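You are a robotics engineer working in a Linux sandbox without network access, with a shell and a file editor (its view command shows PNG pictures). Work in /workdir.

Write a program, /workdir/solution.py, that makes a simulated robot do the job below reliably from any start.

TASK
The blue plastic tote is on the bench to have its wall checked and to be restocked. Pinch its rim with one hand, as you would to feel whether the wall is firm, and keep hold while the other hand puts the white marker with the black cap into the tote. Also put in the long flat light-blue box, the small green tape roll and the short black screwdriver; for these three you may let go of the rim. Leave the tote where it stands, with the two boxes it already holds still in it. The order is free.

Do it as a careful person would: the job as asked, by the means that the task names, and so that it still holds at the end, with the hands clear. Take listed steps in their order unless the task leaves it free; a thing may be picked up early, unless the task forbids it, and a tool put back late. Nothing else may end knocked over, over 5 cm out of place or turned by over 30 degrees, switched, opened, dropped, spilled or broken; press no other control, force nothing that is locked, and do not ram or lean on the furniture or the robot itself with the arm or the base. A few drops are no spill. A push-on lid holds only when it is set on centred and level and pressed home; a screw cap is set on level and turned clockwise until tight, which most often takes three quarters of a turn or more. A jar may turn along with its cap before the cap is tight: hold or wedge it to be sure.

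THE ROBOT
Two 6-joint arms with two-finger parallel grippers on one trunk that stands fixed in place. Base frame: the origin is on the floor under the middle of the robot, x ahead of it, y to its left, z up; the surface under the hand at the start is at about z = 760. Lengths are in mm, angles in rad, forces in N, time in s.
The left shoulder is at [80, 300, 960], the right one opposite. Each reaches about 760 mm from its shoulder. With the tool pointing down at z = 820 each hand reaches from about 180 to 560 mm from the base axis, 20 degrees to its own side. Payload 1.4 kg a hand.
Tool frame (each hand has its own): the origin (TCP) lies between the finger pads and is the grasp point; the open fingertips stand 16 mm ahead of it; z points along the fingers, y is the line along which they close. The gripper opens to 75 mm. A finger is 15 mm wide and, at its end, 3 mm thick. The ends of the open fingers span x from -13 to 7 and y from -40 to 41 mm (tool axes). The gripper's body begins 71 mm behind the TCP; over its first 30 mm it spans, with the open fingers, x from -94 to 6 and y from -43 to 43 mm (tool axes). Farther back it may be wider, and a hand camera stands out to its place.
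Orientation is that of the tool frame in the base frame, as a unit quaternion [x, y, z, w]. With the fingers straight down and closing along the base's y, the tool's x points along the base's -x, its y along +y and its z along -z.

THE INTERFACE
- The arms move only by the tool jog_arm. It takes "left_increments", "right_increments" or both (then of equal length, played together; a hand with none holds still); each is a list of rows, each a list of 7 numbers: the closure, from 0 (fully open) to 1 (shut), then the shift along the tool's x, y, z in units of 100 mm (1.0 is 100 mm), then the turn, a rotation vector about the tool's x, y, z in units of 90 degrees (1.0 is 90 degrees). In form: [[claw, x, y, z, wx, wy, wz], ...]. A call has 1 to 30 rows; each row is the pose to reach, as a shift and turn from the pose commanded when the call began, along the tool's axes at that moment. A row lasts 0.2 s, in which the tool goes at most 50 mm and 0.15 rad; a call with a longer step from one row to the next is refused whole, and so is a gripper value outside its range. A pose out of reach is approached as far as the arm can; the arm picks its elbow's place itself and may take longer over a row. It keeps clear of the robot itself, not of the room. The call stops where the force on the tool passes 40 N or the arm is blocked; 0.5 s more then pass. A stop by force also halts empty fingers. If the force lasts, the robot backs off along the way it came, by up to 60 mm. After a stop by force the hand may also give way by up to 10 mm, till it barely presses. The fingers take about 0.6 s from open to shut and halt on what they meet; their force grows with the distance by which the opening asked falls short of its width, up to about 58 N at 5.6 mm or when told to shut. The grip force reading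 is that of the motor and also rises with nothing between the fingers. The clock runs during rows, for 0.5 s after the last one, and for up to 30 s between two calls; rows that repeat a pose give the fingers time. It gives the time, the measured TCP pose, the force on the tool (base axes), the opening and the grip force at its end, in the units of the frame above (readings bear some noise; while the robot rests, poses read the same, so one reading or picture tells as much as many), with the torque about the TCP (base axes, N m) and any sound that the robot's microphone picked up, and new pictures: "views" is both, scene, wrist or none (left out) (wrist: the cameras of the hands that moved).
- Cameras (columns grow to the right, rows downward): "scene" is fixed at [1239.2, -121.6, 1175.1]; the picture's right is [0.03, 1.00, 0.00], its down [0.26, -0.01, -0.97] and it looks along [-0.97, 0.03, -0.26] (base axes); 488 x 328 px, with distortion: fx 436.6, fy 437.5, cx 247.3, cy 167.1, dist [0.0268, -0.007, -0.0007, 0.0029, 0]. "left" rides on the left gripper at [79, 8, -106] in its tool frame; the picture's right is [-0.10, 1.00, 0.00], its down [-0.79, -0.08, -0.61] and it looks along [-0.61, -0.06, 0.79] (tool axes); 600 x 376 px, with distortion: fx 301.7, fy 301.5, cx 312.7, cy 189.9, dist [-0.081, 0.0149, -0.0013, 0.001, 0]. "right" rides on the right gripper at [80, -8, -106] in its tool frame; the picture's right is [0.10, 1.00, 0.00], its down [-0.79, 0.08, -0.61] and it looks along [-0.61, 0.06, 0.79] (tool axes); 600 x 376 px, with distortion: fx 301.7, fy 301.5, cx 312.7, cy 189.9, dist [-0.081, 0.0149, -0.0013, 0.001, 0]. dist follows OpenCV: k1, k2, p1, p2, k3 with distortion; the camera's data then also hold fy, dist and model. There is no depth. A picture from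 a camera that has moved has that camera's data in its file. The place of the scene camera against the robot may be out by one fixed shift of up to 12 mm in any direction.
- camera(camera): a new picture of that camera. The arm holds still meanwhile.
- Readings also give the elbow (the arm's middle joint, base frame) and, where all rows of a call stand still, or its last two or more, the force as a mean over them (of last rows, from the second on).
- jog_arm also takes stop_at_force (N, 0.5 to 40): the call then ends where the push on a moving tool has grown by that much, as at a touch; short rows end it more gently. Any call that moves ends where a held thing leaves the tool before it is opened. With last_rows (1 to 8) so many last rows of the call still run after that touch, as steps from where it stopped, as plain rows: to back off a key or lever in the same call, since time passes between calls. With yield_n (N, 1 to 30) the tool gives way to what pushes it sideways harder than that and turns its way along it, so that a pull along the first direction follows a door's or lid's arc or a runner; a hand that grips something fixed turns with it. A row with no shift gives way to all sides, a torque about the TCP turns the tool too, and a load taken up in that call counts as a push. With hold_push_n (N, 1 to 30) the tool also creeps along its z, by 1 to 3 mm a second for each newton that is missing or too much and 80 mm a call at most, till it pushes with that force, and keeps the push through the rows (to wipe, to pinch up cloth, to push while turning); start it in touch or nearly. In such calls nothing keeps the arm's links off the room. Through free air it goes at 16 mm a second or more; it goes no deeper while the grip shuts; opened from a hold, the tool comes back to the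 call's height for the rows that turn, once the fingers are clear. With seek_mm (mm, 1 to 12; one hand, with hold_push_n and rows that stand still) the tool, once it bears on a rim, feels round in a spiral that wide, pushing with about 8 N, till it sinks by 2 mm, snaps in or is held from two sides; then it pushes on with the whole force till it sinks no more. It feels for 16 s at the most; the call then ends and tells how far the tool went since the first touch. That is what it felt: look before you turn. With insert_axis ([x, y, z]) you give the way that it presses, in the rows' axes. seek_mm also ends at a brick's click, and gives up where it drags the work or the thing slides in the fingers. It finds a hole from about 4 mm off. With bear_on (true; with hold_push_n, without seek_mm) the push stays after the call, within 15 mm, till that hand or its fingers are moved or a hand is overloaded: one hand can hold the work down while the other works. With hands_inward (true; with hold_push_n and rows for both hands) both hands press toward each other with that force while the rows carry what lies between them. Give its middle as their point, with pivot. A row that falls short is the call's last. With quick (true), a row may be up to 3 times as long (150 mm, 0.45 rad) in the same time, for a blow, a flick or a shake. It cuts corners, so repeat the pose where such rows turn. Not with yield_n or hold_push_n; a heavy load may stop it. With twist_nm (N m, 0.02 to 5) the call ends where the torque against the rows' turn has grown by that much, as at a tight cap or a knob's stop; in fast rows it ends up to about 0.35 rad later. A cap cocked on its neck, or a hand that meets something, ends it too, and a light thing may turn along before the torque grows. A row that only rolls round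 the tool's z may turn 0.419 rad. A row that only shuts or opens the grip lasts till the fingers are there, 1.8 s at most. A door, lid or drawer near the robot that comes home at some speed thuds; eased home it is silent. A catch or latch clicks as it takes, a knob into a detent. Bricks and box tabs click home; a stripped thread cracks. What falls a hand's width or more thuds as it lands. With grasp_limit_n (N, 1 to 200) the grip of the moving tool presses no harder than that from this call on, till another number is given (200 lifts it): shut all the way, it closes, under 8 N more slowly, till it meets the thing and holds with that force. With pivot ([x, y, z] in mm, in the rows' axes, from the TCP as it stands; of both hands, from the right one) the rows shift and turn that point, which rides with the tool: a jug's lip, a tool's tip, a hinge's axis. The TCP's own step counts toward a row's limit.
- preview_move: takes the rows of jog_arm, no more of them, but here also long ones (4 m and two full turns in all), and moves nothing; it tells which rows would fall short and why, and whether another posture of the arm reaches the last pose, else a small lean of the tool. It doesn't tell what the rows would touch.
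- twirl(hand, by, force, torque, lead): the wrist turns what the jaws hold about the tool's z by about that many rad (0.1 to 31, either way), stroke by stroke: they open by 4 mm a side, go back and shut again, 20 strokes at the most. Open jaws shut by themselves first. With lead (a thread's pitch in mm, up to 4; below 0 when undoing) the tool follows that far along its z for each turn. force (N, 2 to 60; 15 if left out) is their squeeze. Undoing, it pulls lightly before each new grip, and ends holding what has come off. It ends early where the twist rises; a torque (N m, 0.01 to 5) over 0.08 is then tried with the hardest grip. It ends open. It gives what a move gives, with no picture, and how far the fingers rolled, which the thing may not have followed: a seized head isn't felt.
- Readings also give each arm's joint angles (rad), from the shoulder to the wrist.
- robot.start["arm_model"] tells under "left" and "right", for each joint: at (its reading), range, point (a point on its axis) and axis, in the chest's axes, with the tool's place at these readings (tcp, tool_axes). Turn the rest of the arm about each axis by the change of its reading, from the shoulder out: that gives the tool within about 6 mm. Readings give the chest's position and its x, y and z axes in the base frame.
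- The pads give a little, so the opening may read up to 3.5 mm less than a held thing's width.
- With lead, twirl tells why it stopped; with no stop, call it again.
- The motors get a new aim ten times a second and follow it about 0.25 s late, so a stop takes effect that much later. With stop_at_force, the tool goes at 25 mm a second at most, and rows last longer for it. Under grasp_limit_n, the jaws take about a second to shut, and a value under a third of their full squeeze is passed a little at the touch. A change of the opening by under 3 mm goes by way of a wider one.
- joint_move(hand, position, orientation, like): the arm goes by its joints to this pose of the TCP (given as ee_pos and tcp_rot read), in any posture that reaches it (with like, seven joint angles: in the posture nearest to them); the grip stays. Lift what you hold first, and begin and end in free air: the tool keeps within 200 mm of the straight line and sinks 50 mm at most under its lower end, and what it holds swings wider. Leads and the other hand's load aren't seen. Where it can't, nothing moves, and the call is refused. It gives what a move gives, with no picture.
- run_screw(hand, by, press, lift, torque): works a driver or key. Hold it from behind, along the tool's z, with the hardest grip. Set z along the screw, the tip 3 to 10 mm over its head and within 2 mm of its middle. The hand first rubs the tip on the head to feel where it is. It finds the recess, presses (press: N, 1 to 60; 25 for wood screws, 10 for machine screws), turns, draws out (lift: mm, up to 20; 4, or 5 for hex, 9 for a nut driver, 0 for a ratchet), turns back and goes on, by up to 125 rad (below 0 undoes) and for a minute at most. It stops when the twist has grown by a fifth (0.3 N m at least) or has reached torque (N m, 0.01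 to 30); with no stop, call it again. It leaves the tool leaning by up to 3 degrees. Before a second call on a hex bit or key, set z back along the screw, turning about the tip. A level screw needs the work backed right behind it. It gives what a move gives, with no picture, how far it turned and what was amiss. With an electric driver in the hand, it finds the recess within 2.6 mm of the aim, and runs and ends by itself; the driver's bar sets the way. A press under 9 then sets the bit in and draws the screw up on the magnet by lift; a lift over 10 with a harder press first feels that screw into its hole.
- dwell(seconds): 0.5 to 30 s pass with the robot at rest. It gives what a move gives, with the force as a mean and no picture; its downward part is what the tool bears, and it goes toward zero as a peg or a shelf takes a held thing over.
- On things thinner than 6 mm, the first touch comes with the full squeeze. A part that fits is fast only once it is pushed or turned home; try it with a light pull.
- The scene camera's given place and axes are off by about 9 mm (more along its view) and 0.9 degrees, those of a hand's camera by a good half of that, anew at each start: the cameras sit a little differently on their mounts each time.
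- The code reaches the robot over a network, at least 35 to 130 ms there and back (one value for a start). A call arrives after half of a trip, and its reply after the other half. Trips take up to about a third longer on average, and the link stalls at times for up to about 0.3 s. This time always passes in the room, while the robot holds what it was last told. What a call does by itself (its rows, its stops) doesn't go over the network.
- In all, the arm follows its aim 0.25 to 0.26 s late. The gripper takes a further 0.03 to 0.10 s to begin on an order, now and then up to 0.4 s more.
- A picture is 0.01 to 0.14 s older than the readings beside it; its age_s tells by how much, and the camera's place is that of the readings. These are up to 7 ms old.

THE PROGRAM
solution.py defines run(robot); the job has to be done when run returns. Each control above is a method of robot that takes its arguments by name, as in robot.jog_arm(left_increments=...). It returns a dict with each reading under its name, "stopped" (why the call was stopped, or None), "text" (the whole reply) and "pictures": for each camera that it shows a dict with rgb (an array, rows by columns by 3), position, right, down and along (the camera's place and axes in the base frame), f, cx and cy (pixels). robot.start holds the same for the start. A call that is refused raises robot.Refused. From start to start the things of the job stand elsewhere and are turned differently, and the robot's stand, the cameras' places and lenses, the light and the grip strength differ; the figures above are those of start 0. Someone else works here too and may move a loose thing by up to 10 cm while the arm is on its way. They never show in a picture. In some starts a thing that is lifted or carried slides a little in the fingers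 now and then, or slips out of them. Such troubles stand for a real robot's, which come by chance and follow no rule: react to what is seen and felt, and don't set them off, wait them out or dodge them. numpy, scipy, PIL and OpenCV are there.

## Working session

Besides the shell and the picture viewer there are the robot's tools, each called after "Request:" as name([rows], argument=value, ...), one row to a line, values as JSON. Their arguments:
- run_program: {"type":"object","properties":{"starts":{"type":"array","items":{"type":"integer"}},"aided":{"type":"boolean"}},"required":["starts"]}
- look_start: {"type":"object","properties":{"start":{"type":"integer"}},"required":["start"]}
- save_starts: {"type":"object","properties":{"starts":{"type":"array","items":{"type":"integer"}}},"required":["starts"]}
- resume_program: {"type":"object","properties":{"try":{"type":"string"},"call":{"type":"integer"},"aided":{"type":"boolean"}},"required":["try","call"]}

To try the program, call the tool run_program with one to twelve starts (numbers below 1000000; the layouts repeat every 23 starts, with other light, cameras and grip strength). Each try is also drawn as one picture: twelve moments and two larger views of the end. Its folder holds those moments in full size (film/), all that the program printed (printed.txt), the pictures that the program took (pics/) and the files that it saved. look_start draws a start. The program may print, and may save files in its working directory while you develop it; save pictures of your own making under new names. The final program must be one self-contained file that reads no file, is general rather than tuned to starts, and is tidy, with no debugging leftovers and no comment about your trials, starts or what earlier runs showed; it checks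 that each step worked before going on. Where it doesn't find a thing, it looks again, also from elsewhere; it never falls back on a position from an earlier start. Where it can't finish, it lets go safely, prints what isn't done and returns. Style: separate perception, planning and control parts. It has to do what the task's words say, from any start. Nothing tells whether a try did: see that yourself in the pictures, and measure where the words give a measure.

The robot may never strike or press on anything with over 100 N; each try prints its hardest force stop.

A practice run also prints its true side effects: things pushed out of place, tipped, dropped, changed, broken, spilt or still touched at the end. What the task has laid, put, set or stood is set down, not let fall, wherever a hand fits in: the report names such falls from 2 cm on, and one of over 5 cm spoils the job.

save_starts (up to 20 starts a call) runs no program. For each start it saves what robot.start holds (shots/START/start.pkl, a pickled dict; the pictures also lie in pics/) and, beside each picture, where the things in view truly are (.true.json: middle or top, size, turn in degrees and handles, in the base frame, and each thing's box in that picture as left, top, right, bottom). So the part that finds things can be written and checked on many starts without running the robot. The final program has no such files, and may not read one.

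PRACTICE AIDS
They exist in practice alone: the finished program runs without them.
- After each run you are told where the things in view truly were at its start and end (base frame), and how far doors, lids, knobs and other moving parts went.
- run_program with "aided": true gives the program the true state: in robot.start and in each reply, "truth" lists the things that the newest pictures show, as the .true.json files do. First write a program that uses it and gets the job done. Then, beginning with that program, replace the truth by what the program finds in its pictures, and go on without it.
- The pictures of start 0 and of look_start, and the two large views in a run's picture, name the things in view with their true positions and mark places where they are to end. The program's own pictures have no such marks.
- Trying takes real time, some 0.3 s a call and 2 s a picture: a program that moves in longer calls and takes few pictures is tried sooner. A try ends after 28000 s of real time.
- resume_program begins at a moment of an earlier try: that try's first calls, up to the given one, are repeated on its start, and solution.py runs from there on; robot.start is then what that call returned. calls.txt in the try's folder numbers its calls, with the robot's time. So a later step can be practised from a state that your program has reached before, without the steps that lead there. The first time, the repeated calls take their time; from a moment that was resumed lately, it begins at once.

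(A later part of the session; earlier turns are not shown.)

```bash
cd /workdir && cat src/d_world.py
```

```text
class World:
    """Kalman filter over where the things lie and how far each hand is from where it reads.

    A hand's error is a fixed offset of each joint plus some play that changes as it moves.
    """

    JOINT_OFFSETS = np.full(6, 1.5 * DEG)
    PLAY = np.array([3, 3, 3, 0.012, 0.012, 0.012])
    UNKNOWN = np.array([100, 100, 1.0])

    def __init__(self):
        self.slots = {side: np.arange(12) + 12 * i for i, side in enumerate(SIDES)}
        self.slots.update({thing: np.arange(3) + 24 + 3 * i for i, thing in enumerate(THINGS)})
        spread = np.r_[np.tile(np.r_[self.JOINT_OFFSETS, self.PLAY], 2),
                       np.tile(self.UNKNOWN, len(THINGS))]
        self.state, self.covariance = np.zeros(len(spread)), np.diag(spread ** 2)
        self.levels = {}
        self.first_places = {}
        self.last_read = {}

    def knows(self, thing):
        return thing in self.levels

    def in_tote(self, thing):
        return self.levels.get(thing) == STOCK_Z

    def forget(self, thing):
        self.levels.pop(thing, None)

    def put(self, thing, pose, level):
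        """Start the estimate of a thing anew. What lies in the tote is kept in the tote's frame."""
        slot = self.slots[thing]
        self.first_places.setdefault(thing, place_of(pose))
        if level == STOCK_Z:
            pose = inverse(self.pose(TOTE)) @ pose
        if thing is TOTE and np.cos(yaw_of(pose) - self.state[slot[2]]) < 0:
            pose = pose @ turn(Z, 180 * DEG)
        self.levels[thing] = level
        self.state[slot] = pose[0, 3], pose[1, 3], yaw_of(pose)
        self.covariance[slot, :] = self.covariance[:, slot] = 0
        self.covariance[slot, slot] = self.UNKNOWN ** 2

    def others(self, *things):
        """The loose things whose place is known, but for these."""
        return [other for other in LOOSE if self.knows(other) and other not in things]

    def pose(self, thing, state=None):
        x, y, yaw = (self.state if state is None else state)[..., self.slots[thing]].T
        if self.in_tote(thing):
            return self.pose(TOTE, state) @ lying(x, y, STOCK_HEIGHT, yaw)
        return lying(x, y, TABLE_Z, yaw)

    def true_tool(self, side, read, state=None):
        error = (self.state if state is None else state)[..., self.slots[side]]
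        return Posture(side, read).nudged(error[..., :6]) @ twist(error[..., 6:])

    def read_tool(self, side, true):
        """What the hand will read when it truly has this pose."""
        first = true @ inverse(self.true_tool(side, true)) @ true
        return first @ inverse(self.true_tool(side, first)) @ true

    def follow(self, side, read):
        """Note where a hand is now; the farther it has come, the less is known of its play."""
        distance, angle = apart(self.last_read.get(side, read), read)
        self.last_read[side] = read
        kept, slot = np.exp(-(distance + 200 * angle + 2) / 300), self.slots[side][6:]
        self.state[slot] *= kept
        self.covariance[slot, :] *= kept
        self.covariance[:, slot] *= kept
        self.covariance[slot, slot] += (1 - kept ** 2) * self.PLAY ** 2

    def update(self, thing, shot, mount, fit):
        """Take in a sighting. One that doesn't agree with the estimate means the thing has moved."""
        state, covariance, surprise = self._weigh(thing, shot, mount, fit)
        if surprise > 30:
            self.put(thing, self.true_tool(shot.side, shot.read) @ mount @ fit.pose, self.levels[thing])
            state, covariance, surprise = self._weigh(thing, shot, mount, fit)
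        if surprise <= 30:
            self.state, self.covariance = state, covariance

    def _weigh(self, thing, shot, mount, fit):
        sight = place_of(inverse(fit.pose))
        noise = fit.spread + np.diag(np.r_[0.7, 0.7, 1.0, np.full(3, 2.5 / thing.length)] ** 2)
        noise[:3, :3] += np.outer(sight, sight) / thing.length ** 2
        steps = np.vstack([np.zeros(len(self.state)), 1e-5 * np.eye(len(self.state))])
        state = self.state
        for _ in range(3):
            camera = self.true_tool(shot.side, shot.read, state + steps) @ mount
            expected = untwist(inverse(camera @ fit.pose) @ self.pose(thing, state + steps))
            slopes = (expected[1:] - expected[0]).T / 1e-5
            news = fit.offset - expected[0] + slopes @ (state - self.state)
            weight = np.linalg.inv(slopes @ self.covariance @ slopes.T + noise)
            gain = self.covariance @ slopes.T @ weight
            state = self.state + gain @ news
        kept = np.eye(len(state)) - gain @ slopes
        return state, kept @ self.covariance @ kept.T + gain @ noise @ gain.T, news @ weight @ news


class Shot(NamedTuple):
    """A wrist picture, with what is needed to make sense of it."""
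    side: str
    picture: dict
    read: np.ndarray
    gap: float
    other_arm: np.ndarray       # spheres


class Guess(NamedTuple):
    quality: float      # 1 at best
    thing: Thing
    pose: np.ndarray
    level: float


class Eyes:
    """Finds the things in wrist pictures and keeps the world up to date."""

    BENCH_AREA = (280, 700, -680, 680)
    NUDGES = np.vstack([np.zeros(3), circle(14, [0], 6), circle(28, [0], 10)])
    # What a fit must have to count as a sighting: support, weakest side, share in view.
    STRICT, FAIR, LENIENT = (0.7, 0.6, 0.8), (0.55, 0.3, 0.3), (0.45, 0.0, 0.15)

    def __init__(self, world):
        self.world = world
        self.mounts = dict(CAMERA_MOUNTS)
        self.bench_colours = {}
        self.misses = []

    def calibrate(self, shots):
        """Learn the bench's colour, and from the fingers how the camera sits on its hand."""
        side, gap = shots[0].side, shots[0].gap
        tool = inverse(CAMERA_MOUNTS[side])
        bench = grid(np.arange(390, 580, 8), SIDES[side] * np.arange(180, 560, 8), [TABLE_Z])
        colours = []
        for shot in shots:
            view = View(shot.picture, 1)
            view.hide_gripper(tool, gap)
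            pixels = view.project(apply(tool @ inverse(shot.read), bench))[None]
            colours.append(sample(view.image, pixels)[view.sees(pixels)])
        self.bench_colours[side] = np.median(np.vstack(colours), 0)
        brightest = np.max([shot.picture["rgb"] for shot in shots], 0)
        view = View({**shots[0].picture, "rgb": brightest}, self.bench_colours[side])
        view.usable[270:] = 0
        fingers = []
        for sign in (-1, 1):
            tip = len(fingers)
            fingers += [Part(finger_piece(0, gap, sign), darkness, (tip + 1,)),
                        Part(finger_piece(1, gap, sign), darkness, (tip, tip + 2)),
                        Part(finger_piece(2, gap, sign))]
        for reach in (30, 8):
            tool = fit_outline(view, fingers, tool, [4, 4, 4, 0.006, 0.006, 0.006], reach).pose
        self.mounts[side] = inverse(tool)

    def guesses(self, shots, thing, levels):
        """The places, at any of these heights, that look like the thing in one of the pictures."""
        found = []
        for shot, level in product(shots, levels):
            view, camera = self._view(shot, thing, level), self._camera(shot)
            for other in self.world.others(thing):
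                view.usable[view.cover(other, inverse(camera) @ self.world.pose(other), 0)] = 0
            for pose in search(view, camera, thing, level, self._area(level)):
                fit = self._match(view, camera, thing, pose, self.NUDGES[:7 if thing is TOTE else 1])
                quality = fit.merit * np.sqrt(likeness(view, thing, fit.pose))
                found.append(Guess(quality, thing, camera @ fit.pose, level))
        return found

    def choose(self, guesses, bar):
        """The likeliest of the guesses whose quality passes the bar, or None.

        From afar, a thing may look much the same when it lies end for end or stands on its edge,
        so a guess that has failed before gives way to one that is nearly as good.
        """
        def credit(guess):
            return guess.quality * 0.78 ** (self.missed(guess.thing, guess.pose)
                                            + (guess.thing in UPENDED.values()))

        return max((guess for guess in guesses if guess.quality > bar), key=credit, default=None)

    def note_miss(self, thing):
        """Give up the place where a thing was thought to be."""
        self.misses.append((thing, self.world.pose(thing)))
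        self.world.forget(thing)

    def missed(self, thing, pose):
        """How often the thing has been looked for in vain at this place."""
        return sum(other is thing and apart(pose, there)[0] < 25 for other, there in self.misses)

    def adopt(self, guess, shots):
        """Take a guess for the thing's place, and refine it in the pictures."""
        self.world.put(guess.thing, guess.pose, guess.level)
        for shot in shots:
            self.track(shot, guess.thing, bystanders=())

    def track(self, shot, aim, bar=FAIR, bystanders=THINGS, load=None):
        """Bring the known things up to date, trying harder for the aim; tells whether that is seen."""
        self.world.follow(shot.side, shot.read)
        seen = []
        for thing in THINGS:
            if not (self.world.knows(thing) and (thing is aim or thing in bystanders)):
                continue
            view = self._view(shot, thing, self.world.levels[thing])
            if load:
                held = inverse(self.mounts[shot.side]) @ load.in_hand
                view.usable[view.cover(load.transfer.thing, held, 8)] = 0
            nudges = self.NUDGES if thing is aim and bar is self.FAIR else self.NUDGES[:1]
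            fit = self._match(view, self._camera(shot), thing, self.world.pose(thing), nudges)
            if self._convincing(thing, fit, bar if thing is aim else self.STRICT):
                self.world.update(thing, shot, self.mounts[shot.side], fit)
                seen.append(thing)
        return aim in seen

    def hidden(self, shot, thing):
        """Whether the tote or the fingers keep a loose thing from showing in this picture."""
        view = self._view(shot, thing, self.world.levels[thing])
        pose = inverse(self._camera(shot)) @ self.world.pose(thing)
        return thing is not TOTE and view.trace(pose, thing.parts, 3).in_view < 0.35

    def in_hand(self, shot, thing, guess):
        """The pose in the tool's frame of a held thing, which may have slid down from the guess."""
        view, mount = self._view(shot), self.mounts[shot.side]
        down = inverse(shot.read)[:3, :3] @ -Z * [1, 0, 1]
        pose, needed = guess, 0.5
        for slide in (0, 7, 14):
            fit = fit_outline(view, thing.parts, inverse(mount) @ shift(slide * down) @ guess,
                              [6, 0.5, 3, 0.01, 0.12, 0.02], 16)
            if fit.support > needed:
                pose, needed = mount @ fit.pose, 1.5 * fit.support
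            needed = max(needed, 0.75)
        return pose

    def _camera(self, shot):
        return self.world.true_tool(shot.side, shot.read) @ self.mounts[shot.side]

    def _view(self, shot, thing=TOTE, level=TABLE_Z):
        """The picture, masked down to where a thing at this height could show."""
        view = View(shot.picture, self.bench_colours[shot.side])
        to_camera = inverse(self._camera(shot))
        view.hide_gripper(inverse(self.mounts[shot.side]), shot.gap)
        view.hide_spheres(moved(to_camera, shot.other_arm))
        if thing is not TOTE and self.world.knows(TOTE):
            swollen = self.world.pose(TOTE) @ np.diag([1.02, 1.015, 1.01, 1])
            tote = view.cover(TOTE, to_camera @ swollen, 2)
            view.usable[tote if level == TABLE_Z else ~tote] = 0
        return view

    def _area(self, level):
        if level == TABLE_Z:
            return self.BENCH_AREA
        x, y, _ = place_of(self.world.pose(TOTE))
        return x - 150, x + 150, y - 150, y + 150

    @staticmethod
    def _match(view, camera, thing, pose, nudges):
        """Fit a thing's outline from this pose and, while one of its sides is amiss, from beside it."""
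        guess, best = inverse(camera) @ pose, None
        reach = np.clip(10 * view.focus / norm(place_of(guess)), 8, 20)
        for nudge in nudges:
            fit = fit_outline(view, thing.parts, guess @ shift(nudge),
                              [12, 12, 8, 0.04, 0.04, 0.12], reach)
            if best is None or fit.merit > 1.1 * best.merit:
                best = fit
            if best.weakest > 0.7 or best.in_view == 0:
                break
        return best

    @staticmethod
    def _convincing(thing, fit, bar):
        enough = 0.11 if thing is TOTE else bar[2]      # a corner of the tote will do
        return fit.support >= bar[0] and fit.weakest >= bar[1] and fit.in_view >= enough
```

```bash
cd /workdir && cat src/a_base.py src/b_things.py
```

```text
"""Restock the blue tote.

One hand pinches the tote's rim while the other lays the marker inside; then the long box,
the tape roll and the screwdriver are laid beside it, on the two boxes that the tote holds.

Parts: geometry, models, perception, planning, control. Lengths are in mm and angles in rad.
A pose is a 4 x 4 matrix; most helpers also take stacks of poses.
"""
from dataclasses import dataclass
from itertools import product
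from typing import Callable, NamedTuple

import cv2
import numpy as np
from scipy.spatial.distance import cdist
from scipy.spatial.transform import Rotation


# ======================================================================================
# Geometry
# ======================================================================================

X, Y, Z = np.eye(3)
DEG = np.pi / 180
DOWN = np.diag([-1.0, 1.0, -1.0, 1.0])


def shift(offset):
    offset = np.asarray(offset, float)
    pose = np.tile(np.eye(4), offset.shape[:-1] + (1, 1))
    pose[..., :3, 3] = offset
    return pose


def spin(rotvec):
    rotvec = np.array(rotvec, float)
    pose = shift(0 * rotvec)
    matrix = Rotation.from_rotvec(rotvec.reshape(-1, 3)).as_matrix()
    pose[..., :3, :3] = matrix.reshape(rotvec.shape[:-1] + (3, 3))
    return pose


def turn(axis, angle):
    return spin(np.multiply.outer(angle, axis))


def twist(six):
    """The pose with this shift and rotation vector."""
    return shift(six[..., :3]) @ spin(six[..., 3:])


def untwist(pose):
    rotvec = Rotation.from_matrix(pose[..., :3, :3].reshape(-1, 3, 3)).as_rotvec()
    return np.concatenate([place_of(pose), rotvec.reshape(pose.shape[:-2] + (3,))], -1)


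def inverse(pose):
    return np.linalg.inv(pose)


def place_of(pose):
    return pose[..., :3, 3]


def apply(pose, points):
    return points @ np.swapaxes(pose[..., :3, :3], -1, -2) + pose[..., None, :3, 3]


def lying(x, y, z, yaw):
    """The pose of something level."""
    return shift(np.stack(np.broadcast_arrays(x, y, z), -1)) @ turn(Z, yaw)


def yaw_of(pose):
    return np.arctan2(pose[..., 1, 0], pose[..., 0, 0])


def raised(pose, height):
    return shift(np.multiply.outer(height, Z)) @ pose


def at_height(pose, z):
    return raised(pose, z - pose[..., 2, 3])


def apart(a, b):
    """Distance and angle between two poses."""
    six = untwist(inverse(a) @ b)
    return norm(six[..., :3]), norm(six[..., 3:])


def norm(vector):
    return np.linalg.norm(vector, axis=-1)


def unit(vector):
    return vector / (norm(vector)[..., None] + 1e-12)


def dot(a, b):
    return np.sum(a * b, -1)


def ramp(value, low, high):
    return np.clip((value - low) / (high - low), 0, 1)


def grid(*axes):
    """Every combination of the given values, one a row."""
    return np.array(list(product(*axes)), float)


def circle(radius, heights, count=48):
    return np.array([(radius * np.cos(a), radius * np.sin(a), z)
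                     for z in heights for a in np.arange(count) * 2 * np.pi / count])


def lathe(profile, axis_height, slope=0.0):
    """Points on a turned shape along x; the profile lists (x, radius)."""
    return np.array([(x, y, axis_height + slope * x + z)
                     for x, radius in profile for y, z, _ in circle(radius, [0], 24)])


def tagged(points, value):
    """The points with one more column: a radius, or an expected colour value."""
    return np.c_[points, np.full(len(points), float(value))]


def moved(pose, spheres):
    centres = apply(pose, spheres[..., :3])
    return np.concatenate([centres, np.broadcast_to(spheres[..., 3:], centres[..., :1].shape)], -1)


# ======================================================================================
# Models: the robot
# ======================================================================================

SIDES = {"left": 1, "right": -1}
OTHER = {"left": "right", "right": "left"}
FULL_GAP = 75.0
CAMERA_MOUNTS = {
    "left": shift([79.4, 7.7, -105.5]) @ spin(np.array([-28.44, -31.37, 91.78]) * DEG),
    "right": shift([79.6, -7.9, -105.3]) @ spin(np.array([-30.57, -27.72, 81.09]) * DEG),
}
# Cross-sections of a finger from its tip back: z, x of its back edge, thickness.
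FINGER_SECTIONS = [(16, -4, 2.5), (-11.5, -32, 7.9), (-42, -74, 20.8), (-49, -94, 24.5),
                   (-66, -94, 25)]
FINGER_FRONT = 7.0


def finger_piece(index, gap, sign):
    """Corners of the piece of one finger between two of its cross-sections."""
    return np.vstack([grid([back, FINGER_FRONT], [gap / 2, gap / 2 + thickness], [z])
                      for z, back, thickness in FINGER_SECTIONS[index:index + 2]]) * [1, sign, 1]


def fingertips(gap):
    return np.vstack([finger_piece(0, gap, sign)[:4] for sign in (-1, 1)])


def finger_spheres(gap):
    rows = [(14, 2, (5, -2)), (2, 3, (4, -5, -14)), (-11, 4.5, (3, -12, -28)),
            (-26, 7.5, (0, -21, -42)), (-42, 11, (-3, -35, -66)), (-57, 13, (-5, -44, -83))]
    return np.vstack([tagged(grid(xs, [gap / 2 + r, -gap / 2 - r], [z]), r) for z, r, xs in rows])


PALM_SPHERES = np.vstack([tagged(grid([-8, -44, -80], [-36, 0, 36], [-73]), 17),
                          [(-44, 0, -110, 32), (-44, 0, -166, 34), (88, 0, -118, 27),
                           (40, 0, -115, 20)]])


class Posture:
    """Where the joints of an arm lie, elbow up, when its tool has the given pose(s)."""

    UPPER_ARM, FOREARM, WRIST_LINK = 264.0, 252.0, 74.0
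    STRETCH = 502.0     # from shoulder to wrist; a straighter arm follows its commands badly
    BEND, SWIVEL = 81.0, 118.0      # degrees; well short of the wrist's limits
    WRIST_IN_TOOL = np.array([[-44.0, 0.0, -166.3]])
    BEAM = np.array([160.0, 910.0])         # front and top of the trunk's beam
    COLUMN = np.array([55.0, 1020.0])       # radius and top of the arm's foot

    def __init__(self, side, tool):
        self.tool = tool
        self.base = np.array([60.0, 300.0 * SIDES[side], 960.0])
        self.wrist = apply(tool, self.WRIST_IN_TOOL)[..., 0, :]
        self.outward = unit((self.wrist - self.base) * [1, 1, 0])
        self.across = np.cross(Z, self.outward)
        self.along = tool[..., :3, 2]
        hanging = unit(self.along - dot(self.along, self.across)[..., None] * self.across)
        self.nose = np.cross(hanging, self.across)
        self.shoulder = self.base + 20 * self.outward
        self.knuckle = self.wrist - self.WRIST_LINK * hanging
        span = norm(self.knuckle - self.shoulder)
        cosine = (self.UPPER_ARM ** 2 + span ** 2 - self.FOREARM ** 2) / (2 * self.UPPER_ARM * span)
        rise = self._rise(self.knuckle - self.shoulder) + np.arccos(np.clip(cosine, -1, 1))
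        self.elbow = self.shoulder + self.UPPER_ARM * (np.cos(rise)[..., None] * self.outward
                                                       + np.sin(rise)[..., None] * Z)
        bend = self._rise(self.knuckle - self.elbow) - self._rise(hanging) - 13.75 * DEG
        back = -tool[..., :3, 0]
        self.swivel = np.arctan2(dot(np.cross(back, self.nose), self.along), dot(back, self.nose))
        self.heading = np.arctan2(self.outward[..., 1], self.outward[..., 0]) + self.swivel
        # What is left before a joint's limit or the robot's body, in mm or the like.
        self.reach_slack = np.min([self.STRETCH - span, 2 * (self.BEND - np.abs(bend) / DEG),
                                   self._room_from_body()], 0)
        self.slack = np.minimum(self.reach_slack, 2 * (self.SWIVEL - np.abs(self.swivel) / DEG))

    def _room_from_body(self):
        palm = apply(self.tool, PALM_SPHERES[:, :3])
        radial = np.stack([norm((palm - self.base)[..., :2]), palm[..., 2]], -1)
        room = np.minimum(norm(np.maximum(palm[..., ::2] - self.BEAM, 0)),
                          norm(np.maximum(radial - self.COLUMN, 0)))
        return (room - PALM_SPHERES[:, 3]).min(-1)

    def _rise(self, vector):
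        return np.arctan2(vector[..., 2], dot(vector, self.outward))

    def nudged(self, angles):
        """The tool's pose after small turns of the six joints."""
        joints = [(Z, self.base), (self.across, self.shoulder), (self.across, self.elbow),
                  (self.across, self.knuckle), (self.nose, self.wrist), (self.along, self.wrist)]
        tcp = place_of(self.tool)
        turns = [angles[..., i, None] * axis for i, (axis, _) in enumerate(joints)]
        step = sum(np.cross(w, tcp - point) for w, (_, point) in zip(turns, joints))
        return shift(tcp + step) @ spin(sum(turns)) @ shift(-tcp) @ self.tool

    def spheres(self, gap):
        """Spheres round the hand and the forearm."""
        links = [self.wrist + 60 * self.nose]
        links += [self.knuckle + (self.elbow - self.knuckle) * t for t in np.linspace(0, 1, 5)]
        links = np.stack(links, -2)
        links = np.concatenate([links, np.full(links[..., :1].shape, 40.0)], -1)
        hand = moved(self.tool, np.vstack([finger_spheres(gap), PALM_SPHERES]))
        return np.concatenate([hand, links], -2)


# ======================================================================================
# Models: the things
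# Each has its origin on the surface that it lies on and its x along its length.
# ======================================================================================

TABLE_Z = 760.0
RIM_OUTER, RIM_INNER = np.array([104.0, 142.0]), np.array([92.0, 130.0])
RIM_HEIGHT, RIM_WIDTH = 88.0, 12.0
STOCK_HEIGHT = 66.0     # the tops of the two boxes in the tote; their joint runs along its y
STOCK_Z = TABLE_Z + STOCK_HEIGHT
SQUARE = (90 * DEG, -90 * DEG)
ALL_ROUND = tuple(np.arange(0, 360, 30) * DEG)


# Colour cues, from colours in which the bench is (1, 1, 1).
def blueness(c):
    return ramp((c[..., 2] - np.maximum(c[..., 0], c[..., 1])) / (c[..., 2] + 0.05), 0.2, 0.5)


def greenness(c):
    return ramp((c[..., 1] - np.maximum(c[..., 0], c[..., 2])) / (c[..., 1] + 0.05), 0.05, 0.3)


def not_green(c):
    return -greenness(c)


def brightness(c):
    return 2 * c.mean(-1)


def darkness(c):
    return -np.log(c.max(-1) + 0.05)


def sky_blueness(c):
    return 2 * (c[..., 2] + np.minimum(c[..., 2], c[..., 1]) - c[..., 0])


class Part(NamedTuple):
    """A convex piece: the cue is higher inside its outline. Without a cue it only hides others."""
    points: np.ndarray
    cue: Callable = None
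    hidden_by: tuple = ()
    roughness: float = 0.3      # how far the true outline may be from the model's
    contrast: float = 0.0       # the least by which the cue falls across the outline
    excuse: float = -np.inf     # the outline may be lost in shade, where the cue beyond is under this


@dataclass(frozen=True, eq=False)
class Thing:
    name: str
    parts: list
    cue: Callable
    probes: np.ndarray          # points on and round it, each with the cue expected there
    search_yaws: np.ndarray
    spheres: np.ndarray = None
    width: float = 0.0          # between the fingers
    opening: float = FULL_GAP   # of the fingers before they close on it
    grip_height: float = 0.0
    grip_places: tuple = (0,)
    round: bool = False
    max_roll: float = 8 * DEG   # about its length, when it is set down
    spot_yaws: tuple = ALL_ROUND
    push_ways: tuple = ALL_ROUND

    @property
    def points(self):
        return np.vstack([part.points for part in self.parts])

    @property
    def length(self):
        return 2 * norm(self.points[:, :2]).max()

    @property
    def height(self):
        return self.points[:, 2].max()


def _frame(half_x, half_y, z, step):
    xs = np.linspace(-half_x, half_x, int(2 * half_x / step) + 2)
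    ys = np.linspace(-half_y, half_y, int(2 * half_y / step) + 2)
    return np.vstack([grid(xs, [-half_y, half_y], [z]), grid([-half_x, half_x], ys[1:-1], [z])])


TOTE = Thing(
    "blue tote",
    parts=[Part(grid([-104, 104], [-142, 142], [84, 88]), blueness, (1,), contrast=0.4),
           Part(grid([-95, 95], [-133, 133], [0, 84]), blueness, (0,), 1.0, 0.4, excuse=0.6)],
    cue=blueness,
    probes=np.vstack([tagged(_frame(97, 135, 88, 45), 1), tagged(_frame(113, 151, 88, 70), 0.1),
                      tagged(_frame(60, 75, 66, 70), 0)]),
    search_yaws=np.arange(0, 180, 4) * DEG)

MARKER = Thing(
    "marker",
    parts=[Part(lathe([(20, 9), (67.5, 8.5)], 9), darkness, (2,), 0.8),
           Part(lathe([(-67.5, 8), (-61, 8)], 9), darkness, (2,)),
           Part(lathe([(-61, 8.5), (20, 8.5)], 9), brightness, (0, 1))],
    cue=brightness,
    probes=np.vstack([tagged(grid([-65, 30, 37, 44, 51, 58], [0], [9]), 0.7),
                      tagged(grid([-50, -40, -12, -3, 6], [0], [9]), 2.7),
                      tagged(grid([-45, 0, 30, 55], [-20, 20], [9]), 1.8),
                      tagged(grid([-80, 80], [0], [9]), 1.8)]),
    search_yaws=np.arange(0, 360, 6) * DEG,
    spheres=tagged(grid(np.linspace(-59, 59, 7), [0], [9]), 9),
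    width=17, opening=42, grip_height=9, grip_places=(0, -20, 10), max_roll=24 * DEG,
    spot_yaws=SQUARE)

BOX = Thing(
    "light-blue box",
    parts=[Part(grid([-102.5, 102.5], [-23, 23], [20]), sky_blueness),
           Part(grid([-102.5, 102.5], [-23, 23], [0, 20]), sky_blueness, (0,), excuse=2.5)],
    cue=sky_blueness,
    probes=np.vstack([tagged(grid([-92, -62, -32], [-14, 14], [20]), 2.8),
                      tagged(grid([0, 32, 62, 92], [-14, 14], [20]), 3.2),
                      tagged(_frame(114, 34, 20, 36), 1.8)]),
    search_yaws=np.arange(0, 360, 6) * DEG,
    spheres=tagged(grid(np.linspace(-92, 92, 8), [-12, 12], [10]), 12),
    width=46, opening=66, grip_height=10, grip_places=(0, -25, 25), spot_yaws=SQUARE)

TAPE = Thing(
    "tape roll",
    parts=[Part(circle(31, [0, 19]), greenness), Part(circle(20, [19]), not_green)],
    cue=greenness,
    probes=np.vstack([tagged(circle(26, [19], 12), 1), tagged(circle(10, [19], 4), 0),
                      tagged(circle(43, [10], 12), 0)]),
    search_yaws=np.zeros(1),
    spheres=tagged(circle(21, [10], 10), 10.5),
    width=62, grip_height=10, round=True)

SCREWDRIVER = Thing(
    "screwdriver",
    parts=[Part(lathe([(-47.5, 10), (-44, 16), (-36, 17.5), (-22, 17), (-7, 13.3)], 13.5, -0.07),
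                darkness, (1,), 0.8),
           Part(lathe([(-3, 13.3), (1, 13.3), (3, 11.3)], 13.5, -0.07), darkness, (0,), 0.6),
           Part(lathe([(31, 2.7), (43, 2.7), (47.5, 1)], 13.5, -0.07), darkness, (0, 1), 0.4)],
    cue=darkness,
    probes=np.vstack([tagged(grid([-39, -28, -17, -6], [-8, 8], [15]), 1.0),
                      tagged(grid([35, 41], [0], [11]), 0.8),
                      tagged(grid([-38, -10], [-27, 27], [15]), 0.1),
                      tagged(grid([16, 36], [-12, 12], [11]), 0.1),
                      tagged(grid([-59, 56], [-6, 6], [13]), 0.1)]),
    search_yaws=np.arange(0, 360, 10) * DEG,
    spheres=np.vstack([tagged(grid([-32, -12], [0], [16]), 18),
                       tagged(grid([15, 30, 44], [0], [11]), 4)]),
    width=35, opening=60, grip_height=15.5, grip_places=(-27,), max_roll=24 * DEG)

# A box that has slipped from the fingers may come to stand on its narrow side.
BOX_ON_EDGE = Thing(
    "light-blue box on its edge",
    parts=[Part(grid([-102.5, 102.5], [-10, 10], [0, 46]), sky_blueness)],
    cue=sky_blueness,
    probes=np.vstack([tagged(grid([-92, -62, -32, 0, 32, 62, 92], [0], [15, 35]), 2.8),
                      tagged(_frame(116, 44, 23, 36), 1.8)]),
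    search_yaws=np.arange(0, 180, 6) * DEG,
    spheres=tagged(grid(np.linspace(-92, 92, 11), [0], [38]), 11),
    width=20, push_ways=SQUARE)

GOODS = (MARKER, BOX, TAPE, SCREWDRIVER)
UPENDED = {BOX: BOX_ON_EDGE}
LOOSE = GOODS + tuple(UPENDED.values())
THINGS = (TOTE,) + LOOSE
```

```bash
cd /workdir && cat src/c_see.py src/z_dev.py dev/h_shove.py
```

```text
# ======================================================================================
# Perception
# ======================================================================================


def sample(image, pixels):
    pixels = np.clip(pixels, -1e4, 1e4).astype(np.float32)
    return cv2.remap(image, pixels[..., 0], pixels[..., 1], cv2.INTER_LINEAR)


class View:
    """A wrist picture, scaled so that the bench is white, with a mask of its usable pixels."""

    def __init__(self, picture, bench_colour):
        self.picture = picture
        self.focus = picture["f"]
        self.image = picture["rgb"].astype(np.float32) / np.float32(bench_colour)
        self.usable = np.zeros(self.image.shape[:2], np.float32)
        self.usable[2:-2, 2:-2] = 1

    def project(self, points):
        """Pixels of points given in the camera's frame."""
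        p = self.picture
        depth = np.maximum(points[..., 2], 1)
        x, y = points[..., 0] / depth, points[..., 1] / depth
        r = x * x + y * y
        k1, k2, p1, p2, k3 = p["dist"]
        gain = 1 + r * (k1 + r * (k2 + r * k3))
        return np.stack([p["f"] * (x * gain + 2 * p1 * x * y + p2 * (r + 2 * x * x)) + p["cx"],
                         p["fy"] * (y * gain + p1 * (r + 2 * y * y) + 2 * p2 * x * y) + p["cy"]], -1)

    def frames(self, pixels):
        return ((pixels > 0) & (pixels < self.usable.shape[::-1])).all(-1)

    def sees(self, pixels):
        return sample(self.usable, pixels) > 0.99

    def outline(self, pose, points, step=4):
        """Points along the outline of a convex piece, their pixels and outward normals."""
        seen = apply(pose, points)
        flat = seen[:, :2] / np.maximum(seen[:, 2:], 10) * self.focus
        ring = cv2.convexHull(flat.astype(np.float32), returnPoints=False)[:, 0]
        ring = np.r_[ring, ring[0]]
        length = np.r_[0, np.cumsum(np.clip(norm(np.diff(flat[ring], axis=0)), 1e-6, 900))]
        stations = np.arange(step / 2, max(length[-1], step), step)
        k = np.minimum(np.searchsorted(length, stations), len(ring) - 1) - 1
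        edge = points[ring[k + 1]] - points[ring[k]]
        on_model = points[ring[k]] + edge * ((stations - length[k]) / np.diff(length)[k])[:, None]
        pixels = self.project(apply(pose, on_model))
        tangent = unit(self.project(apply(pose, on_model + 0.1 * unit(edge))) - pixels)
        return on_model, pixels, np.c_[tangent[:, 1], -tangent[:, 0]]

    def silhouette(self, pose, points, margin):
        mask = np.zeros(self.usable.shape, np.uint8)
        points = _ahead(apply(pose, points))
        if len(points):
            polygon = self.outline(np.eye(4), points, 12)[1]
            polygon *= np.minimum(1, 3000 / norm(polygon))[:, None]
            polygon = polygon.round().astype(np.int32)
            cv2.fillPoly(mask, [polygon], 1)
            cv2.polylines(mask, [polygon], True, 1, 2 * margin + 1)
        return mask > 0

    def cover(self, thing, pose, margin):
        return np.any([self.silhouette(pose, part.points, margin) for part in thing.parts], 0)

    def hide_gripper(self, tool, gap):
        """Mask the camera's own hand; `tool` is its pose in the camera's frame."""
        pieces = [finger_piece(i, gap, sign) for i in range(4) for sign in (-1, 1)]
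        for points in pieces + [grid([-94, 7], [-52, 52], [-63, -82])]:
            self.usable[self.silhouette(tool, points, 4)] = 0

    def hide_spheres(self, spheres):
        for sphere in spheres[spheres[:, 2] > 1.5 * spheres[:, 3] + 0.3 * norm(spheres[:, :2])]:
            size = 1.2 * self.focus * sphere[3] * norm(sphere[:3]) / sphere[2] ** 2
            cv2.circle(self.usable, self.project(sphere[:3]).round().astype(int).tolist(),
                       int(size) + 3, 0, -1)

    def edges(self, pixels, normals, part, reach):
        """Along each normal, the best edge across which the cue falls: offset and strength."""
        offsets = np.arange(-reach - 3, reach + 3.01, 0.5)
        line = pixels[:, None] + normals[:, None] * offsets[:, None]
        aside = normals[:, None, ::-1] * [-1, 1]
        colours = sum(sample(self.image, line + k * aside) for k in (-1, 0, 1)) / 3
        usable, value, offsets = self.sees(line), part.cue(colours), offsets[6:-6]
        slope = norm(colours[:, 8:-4] - colours[:, 4:-8])
        fall = ramp(value[:, :-12] - value[:, 12:], part.contrast, 1) * (usable[:, :-12] & usable[:, 12:])
        peak = np.zeros(slope.shape, bool)
        peak[:, 1:-1] = (slope[:, 1:-1] >= slope[:, 2:]) & (slope[:, 1:-1] > slope[:, :-2])
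        score = np.sqrt(slope) * fall * peak * np.exp(-0.5 * (offsets / reach) ** 2)
        rows, best = np.arange(len(score)), np.clip(score.argmax(1), 1, len(offsets) - 2)
        before, at, after = (slope[rows, best + k] for k in (-1, 0, 1))
        fraction = np.clip(0.5 * (before - after) / np.minimum(before - 2 * at + after, -1e-6), -1, 1)
        return offsets[best] + 0.5 * fraction, ramp(score[rows, best], 0.02, 0.2)

    def trace(self, pose, parts, reach):
        """Match the outlines of a model's parts to edges in the picture."""
        rows, total = [np.zeros((0, 10))], 0
        eye = place_of(inverse(pose))
        for index, part in enumerate(parts):
            if part.cue is None:
                continue
            on_model, pixels, normals = self.outline(pose, part.points)
            keep = apply(pose, on_model)[:, 2] > 20
            for other in (parts[i] for i in part.hidden_by):
                if other.cue in (part.cue, None) or not _in_front(part.points, other.points, eye):
                    keep &= ~_covered(apply(pose, on_model), apply(pose, other.points),
                                      1.5 / self.focus)
            total += keep.sum()
            keep &= self.sees(np.stack([pixels - 5 * normals, pixels + 5 * normals])).all(0)
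            if keep.any():
                on_model, pixels, normals = on_model[keep], pixels[keep], normals[keep]
                offset, strength = self.edges(pixels, normals, part, reach)
                found = pixels + normals * offset[:, None]
                due = part.cue(sample(self.image, (pixels + 5 * normals)[None])[0]) > part.excuse
                due &= self.frames(pixels + 15 * normals)
                rows.append(tagged(np.c_[on_model, found, normals, strength, due], index))
        rows = np.vstack(rows)
        return Trace(rows[:, :3], rows[:, 3:5], rows[:, 5:7], rows[:, 7], rows[:, 8] > 0,
                     rows[:, 9].astype(int), len(rows) / max(total, 1))


class Trace(NamedTuple):
    on_model: np.ndarray
    found: np.ndarray       # pixels of the edges
    normals: np.ndarray
    strength: np.ndarray
    due: np.ndarray         # whether there ought to be an edge
    part: np.ndarray
    in_view: float


def _ahead(points, depth=15):
    """Cut off what lies behind the camera of a convex piece given in its frame."""
    behind, ahead = points[points[:, 2] < depth, None], points[points[:, 2] >= depth]
    share = (depth - behind[..., 2:]) / (ahead - behind)[..., 2:]
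    return np.vstack([ahead, *(behind + share * (ahead - behind))])


def _in_front(points, neighbour, eye):
    """Whether the eye is on this piece's side of the joint with its neighbour."""
    toward = neighbour.mean(0) - points.mean(0)
    return eye @ toward < (points @ toward).max()


def _covered(points, cover, margin):
    """Which points fall within the outline of the convex `cover`, as the camera sees them."""
    points, cover = (p[:, :2] / np.maximum(p[:, 2:], 10) for p in (points, cover))
    ring = cover[cv2.convexHull(cover.astype(np.float32), returnPoints=False)[:, 0]]
    outward = unit((np.roll(ring, -1, 0) - ring)[:, ::-1] * [1, -1])
    return (points @ outward.T - dot(ring, outward) < margin).all(1)


class Fit(NamedTuple):
    pose: np.ndarray        # of the model, in the camera's frame
    offset: np.ndarray      # twist from that pose to where the edges alone would put it
    spread: np.ndarray      # covariance of that twist
    support: float          # share of the visible outline that lies on an edge
    weakest: float          # the same, for the worst of the model's four sides
    in_view: float          # share of the outline that is visible

    @property
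    def merit(self):
        return self.support * np.sqrt(self.weakest) * ramp(self.in_view, 0, 0.8)


def fit_outline(view, parts, guess, leeway, reach):
    """Move a model from the guessed pose, within the leeway, onto its edges in the picture.

    Besides the pose, each part may swell a little: for blur, and for the model's roughness.
    """
    leeway = np.asarray(leeway, float)
    steps = twist(np.vstack([np.zeros(6), np.diag(leeway * 1e-3)]))
    roughness = np.array([part.roughness for part in parts])
    pose, swell = guess, np.zeros(len(parts))
    for span in np.geomspace(max(reach, 3), 3, 5):
        trace = view.trace(pose, parts, span)
        if len(trace.found) < 8:
            return Fit(pose, np.zeros(6), np.eye(6), 0.0, 0.0, 0.0)
        slack = roughness[trace.part] * view.focus / apply(pose, trace.on_model)[:, 2]
        swell_slopes = np.eye(len(parts))[:, trace.part] * np.hypot(0.5, slack)
        noise = np.hypot(0.9, slack)
        for scale in span / np.array([2, 3, 4]):
            misses = dot(view.project(apply(pose @ steps, trace.on_model)) - trace.found, trace.normals)
            miss = misses[0] + swell @ swell_slopes
            slopes = np.vstack([(misses[1:] - misses[0]) * 1e3, swell_slopes])
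            weights = trace.strength / (1 + (miss / np.maximum(scale, noise)) ** 2) ** 2 / noise ** 2
            curvature, pull = slopes * weights / 2 @ slopes.T, slopes * weights / 2 @ miss
            strain = np.r_[untwist(inverse(guess) @ pose) / leeway, swell]
            step = -np.linalg.solve(curvature + np.eye(len(pull)), pull + strain)
            pose, swell = pose @ twist(step[:6] * leeway), swell + step[6:]
    # The same once more with next to no leeway prior, so that the filter gets the edges' word alone.
    prior = np.r_[np.full(6, 0.01), np.ones(len(parts))]
    spread = np.linalg.inv(curvature + np.diag(prior))
    offset = -spread @ (pull + np.r_[np.zeros(6), strain[6:]]) - step
    on_edge = (np.abs(miss) < 1.5 * noise) & (trace.strength > 0.2)
    amiss = ~on_edge & trace.due
    side = np.round(np.arctan2(slopes[1] / leeway[1], slopes[0] / leeway[0]) / (90 * DEG)) % 4
    weakest = min(1 - amiss[side == k].sum() / ((on_edge | amiss)[side == k].sum() + 2) for k in range(4))
    return Fit(pose, offset[:6] * leeway, spread[:6, :6] * np.outer(leeway, leeway),
               on_edge.sum() / ((on_edge | amiss).sum() + 1), weakest, trace.in_view)


def likeness(view, thing, pose):
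    """How well the colours on and round a thing at this pose agree with its own; 1 at best."""
    pixels = view.project(apply(pose, thing.probes[:, :3]))[None]
    seen, expected = view.sees(pixels)[0], thing.probes[:, 3]
    found = np.clip(thing.cue(sample(view.image, pixels))[0], expected.min(), expected.max())
    error = (found - expected) / np.ptp(expected)
    groups = [seen & (expected == value) for value in set(expected)]
    return min(np.mean(1 / (1 + (3 * error[group]) ** 2)) if group.any() else 0.3 for group in groups)


def search(view, camera, thing, level, area, step=4.0):
    """Likely poses of a thing lying at the given height within (x0, x1, y0, y1), best first.

    For each place and yaw, the cue at the thing's probes is correlated with what is expected.
    """
    pad = int(norm(thing.probes[:, :2]).max() / step) + 2
    xs, ys = (np.arange(low - pad * step, high + pad * step, step)
              for low, high in (area[:2], area[2:]))
    rows, cols = len(xs) - 2 * pad, len(ys) - 2 * pad
    cue, layers = thing.cue(view.image), {}
    for z in set(thing.probes[:, 2]):
        points = apply(inverse(camera), np.stack(np.broadcast_arrays(xs[:, None], ys, level + z), -1))
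        pixels = view.project(points)
        seen = (view.sees(pixels) & (points[..., 2] > 20)).astype(np.float32)
        value = sample(cue, pixels) * seen
        layers[z] = np.stack([seen, value, value * value])
    floor = np.float32(0.1 * thing.probes[:, 3].var())
    scores = []
    for yaw in thing.search_yaws:
        cells = np.round(apply(turn(Z, yaw), thing.probes[:, :3])[:, :2] / step).astype(int) + pad
        sums = {value: np.zeros((3, rows, cols), np.float32) for value in thing.probes[:, 3].tolist()}
        for (i, j), (z, value) in zip(cells, thing.probes[:, 2:].tolist()):
            sums[value] += layers[z][:, i:i + rows, j:j + cols]
        count, total, square = sum(sums.values())
        count = np.maximum(count, 1)
        mean, expected = total / count, sum(v * s[0] for v, s in sums.items()) / count
        joint = sum(v * s[1] for v, s in sums.items()) / count - mean * expected
        expected_spread = sum(v * v * s[0] for v, s in sums.items()) / count - expected ** 2
        score = joint / np.sqrt((expected_spread + floor) * (square / count - mean ** 2 + floor))
        scores.append(score * ramp(count / len(thing.probes), 0.0, 0.7))
    scores, found = np.array(scores), []
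    while len(found) < 4 and scores.max() > 0.45:
        k, i, j = np.unravel_index(scores.argmax(), scores.shape)
        found.append(lying(xs[i + pad], ys[j + pad], level, thing.search_yaws[k]))
        scores[:, max(i - 6, 0):i + 7, max(j - 6, 0):j + 7] = 0
    return found




# ---------------- DEV HARNESS (not in the final program) ----------------
import pickle, traceback
np.set_printoptions(suppress=True, precision=1, linewidth=200)
_NAMES={TOTE:'blue tote',MARKER:'marker pen',BOX:'nozzle strip box',TAPE:'insulating tape',SCREWDRIVER:'stubby screwdriver',BOX_ON_EDGE:'nozzle strip box'}
_LOG={'calls':[],'disc':[],'obs':[],'inhand':[]}; _TRUTH={}; _LINES=[]
def _say(*a): _LINES.append(' '.join(str(x) for x in a))
class _Rec:
    def __init__(s,robot):
        s.robot=robot; s.start=robot.start; s.Refused=robot.Refused; s.note(robot.start); s.n=0
    def note(s,r):
        for t in r.get('truth') or []: _TRUTH[t['name']]=t
    def jog_arm(s,**k):
        r=s.robot.jog_arm(**k); s.note(r); s.n+=1
        _LOG['calls'].append((k,r))
        h='left' if 'left_increments' in k else 'right'; rows=np.array(k[h+'_increments'])
        if k['views']=='none': _say(f"  #{s.n} t{r['time_s']:.1f} {h[0]} n{len(rows)} d{rows[-1,1:4]*100} {'F' if 'stop_at_force' in k else ''} -> {r[h+'_ee_pos']} gap {r[h+'_finger_gap']} ff {r[h+'_finger_force']} F {r[h+'_contact_force']}", r['stopped'] or '', *[l for l in r['text'].split('\n') if not l.startswith(('time_s','left_','right_','chest','stopped')) and 'joints allow' not in l])
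        return r
def _tp(thing):
    t=_TRUTH.get(_NAMES[thing])
    return None if t is None else (lying(t['centre'][0],t['centre'][1],t['foot_top_z'][0],t['yaw']*DEG))
_match=Eyes._match; _FITS=[]
def _match2(view,camera,thing,pose,nudges):
    f=_match(view,camera,thing,pose,nudges); _FITS.append((thing,f,view,camera)); return f
Eyes._match=staticmethod(_match2)
def _err(s,thing,W=None):
    W=s.world.pose(thing) if W is None else W; e=f"at {W[:3,3].round()} {yaw_of(W)/DEG:.0f}"
    if _tp(thing) is not None: e+=f" err {(W[:2,3]-_tp(thing)[:2,3]).round()} {((yaw_of(W)-yaw_of(_tp(thing)))/DEG+90)%180-90:.0f}"
    return e
def _fs(f): return f"s{f.support:.2f} w{f.weakest:.2f} v{f.in_view:.2f}"
_disc=Eyes.guesses
def _disc2(s,shots,thing,levels):
    _FITS.clear(); r=_disc(s,shots,thing,levels)
    c=sorted([(f.merit*np.sqrt(likeness(v,t,f.pose)),f,cam@f.pose,likeness(v,t,f.pose)) for t,f,v,cam in _FITS],key=lambda x:-x[0])
    other=[x for x in c if norm(x[2][:2,3]-c[0][2][:2,3])>60]
    _say('   DISCOVER',thing.name,*[f"| q{q:.2f} {_fs(f)} l{l:.2f} {_err(s,thing,W)}" for q,f,W,l in c[:1]+other[:1]])
    _LOG['disc'].append(dict(shots=[tuple(x) for x in shots],thing=thing.name,levels=levels,before=_snap(s),mounts=dict(s.mounts),bench=dict(s.bench_colours),truth=dict(_TRUTH)))
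    return r
Eyes.guesses=_disc2
_adopt=Eyes.adopt
def _adopt2(s,g,shots):
    _say('   ADOPT',g.thing.name,f"q{g.quality:.2f} level {g.level:.0f}",_err(s,g.thing,g.pose)); return _adopt(s,g,shots)
Eyes.adopt=_adopt2
def _snap(s): return (s.world.state.copy(),s.world.covariance.copy(),{k.name:v for k,v in s.world.levels.items()})
_obs=Eyes.track
def _obs2(s,shot,aim,bar=Eyes.FAIR,bystanders=THINGS,load=None):
    held,in_hand=(load.transfer.thing,load.in_hand) if load else (None,None)
    before=_snap(s)
    t0=s.world.true_tool(shot.side,shot.read); _FITS.clear()
    r=_obs(s,shot,aim,bar,bystanders,load)
    seen=[t for t,f,_,_ in _FITS if Eyes._convincing(t,f,bar if t is aim else Eyes.STRICT)]
    for t,f,v,_ in _FITS:
        if t is aim and f.in_view>0.05: _say('     ','SEE' if r else 'no ' if bystanders else 'n/a',t.name[:8],_err(s,t),_fs(f),f"l{likeness(v,t,f.pose):.2f} obs{len(_LOG['obs'])}")
    t1=s.world.true_tool(shot.side,shot.read); d=untwist(inverse(shot.read)@t1); c=untwist(inverse(t0)@t1)
    if bystanders: _say(f"    obs{len(_LOG['obs'])} {shot.side} hand err {d[:3].round()} {d[3:]/DEG} change {c[:3].round()} {c[3:]/DEG}",*[t.name[:4] for t in seen if t is not aim])
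    tr=next((r_.get('truth') for _,r_ in _LOG['calls'][::-1] if r_.get('pictures',{}).get(shot.side) is shot.picture),None)
    _LOG['obs'].append(dict(shot=tuple(shot),wanted=[aim.name],bystanders=bool(bystanders),held=held and held.name,in_hand=in_hand,before=before,tool=t1,mount=s.mounts[shot.side],bench=s.bench_colours[shot.side],
        poses={t.name:s.world.pose(t) for t in s.world.levels},seen=[t.name for t in seen],truth=tr,fits={t.name:tuple(f) for t,f,_,_ in _FITS}))
    return r
Eyes.track=_obs2
_ih=Eyes.in_hand
def _ih2(s,shot,thing,guess):
    r=_ih(s,shot,thing,guess); d=untwist(inverse(guess)@r) if r is not None else None
    _say('    in hand',thing.name,*(('none',) if d is None else (d[:3],d[3:]/DEG)))
    _LOG['inhand'].append(dict(shot=tuple(shot),thing=thing.name,guess=guess,result=r,mount=s.mounts[shot.side],bench=s.bench_colours[shot.side]))
    return r
Eyes.in_hand=_ih2
def _wrap(name):
    f=getattr(Job,name)
    def g(s,*a,**k):
        extra=''
        if a and isinstance(a[0],Transfer):
            t=a[0]; tool=s.world.pose(TOTE)@t.spot@inverse(t.in_hand)
            extra=f"{t.thing.name} {t.side} cost {t.cost:.1f} spot {t.spot[:2,3]} {yaw_of(t.spot)/DEG:.0f} tilt {np.arccos(min(1,-tool[2,2]))/DEG:.0f} slack {Posture(t.side,tool).slack:.0f} goal {place_of(tool)}"
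        if a and isinstance(a[0],Nudge):
            t=a[0]; P=s.world.pose(t.thing); tool=P@t.start
            extra=f"{t.thing.name} {t.side} cost {t.cost:.1f} tip {apply(t.start,fingertips(0)).mean(0)} stroke {place_of(P@t.end)-place_of(tool)} tilt {np.arccos(min(1,-tool[2,2]))/DEG:.0f} slack {Posture(t.side,tool).slack:.0f} goal {place_of(tool)}"
        _say('==',name,extra)
        try: return f(s,*a,**k)
        except Setback as e: _say('!!',e); raise
    setattr(Job,name,g)
for _n in ('survey','pinch_rim','plan','pick_up','set_down','release','put_back','withdraw','push'): _wrap(_n)
_run=run
def run(robot):
    try: _run(_Rec(robot))
    except Exception: print(traceback.format_exc())
    finally:
        open('trace.txt','w').write('\n'.join(_LINES)+'\n'); pickle.dump(_LOG,open('log.pkl','wb'))

def _shove(s,thing,rng):
    """push a thing toward the tote or a neighbour, and leave the world ignorant of it"""
    global NUDGE_STROKE
    before=s.world.pose(thing); conf=Planner._confinement; NUDGE_STROKE=rng.uniform(70,100)
    Planner._confinement=lambda p,th,poses,home:0.25*p._room(moved(poses,np.array([[0,0,10,th.width/2]])),[th])+rng.normal(0,1.5,np.shape(poses)[:-2])+50*(place_of(poses)[...,0]<370)
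    try:
        for side in s.free_sides(thing):
            n=s.planner.nudge(thing,side,s.hands.spheres(OTHER[side]),None)
            if n:
                s.push(n); s.rest(side); s.hands.shot(side)
                t=_TRUTH.get(_NAMES[thing],{}); _say('SABOTAGE',thing.name,place_of(before),t.get('centre'),t.get('yaw')); break
    except Setback as e: _say('SABOTAGE failed',e)
    Planner._confinement=conf; NUDGE_STROKE=60.; s.eyes.misses.clear(); s.planner.snags=np.zeros((0,4)); s.world.put(thing,before,TABLE_Z)
def _edge(s,rng):
    for side in s.free_sides(TAPE):
        g,ih,c=s.planner._grips(TAPE,side,None)
        if len(c): break
    pitch=np.arccos(-g[:,2,2])/DEG; out=np.array([Posture(side,s.world.pose(TAPE)@x).outward@(s.world.pose(TAPE)@x)[:3,2] for x in g])
    k=(c-30*out).argmin(); s.pick_up(Transfer(TAPE,side,g[k],ih[k],np.eye(4),0.)); h=s.hands; a=h.tool(side)
    p=shift([400,420*SIDES[side],0]-place_of(a)*[1,1,0])@at_height(a,850)@turn(Y,86*DEG)
    h.move(side,p); h.land(side,at_height(p,794),[20,8,0]); h.open_to(side,66); h.open_to(side,75); s.load=None
    h.move(side,backed_off(h.tool(side),900),step=10); s.rest(side); h.shot(side)
    t=_TRUTH.get(_NAMES[TAPE],{}); _say('SABOTAGE edge',pitch[k],t.get('centre'),t.get('foot_top_z'))
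_survey=Job.survey
def _survey2(s):
    _survey(s); rng=np.random.default_rng(int(s.hands.robot.start['pictures']['scene']['rgb'].sum()))
    for th in THINGS[:5]: s.find(th)
    if EDGE:
        try: _edge(s,rng)
        except Setback as e: _say('SABOTAGE failed',e); s.put_back()
        return
    for th in (MARKER,BOX,GOODS[2+rng.integers(2)]): _shove(s,th,rng)
Job.survey=_survey2
EDGE=False
```

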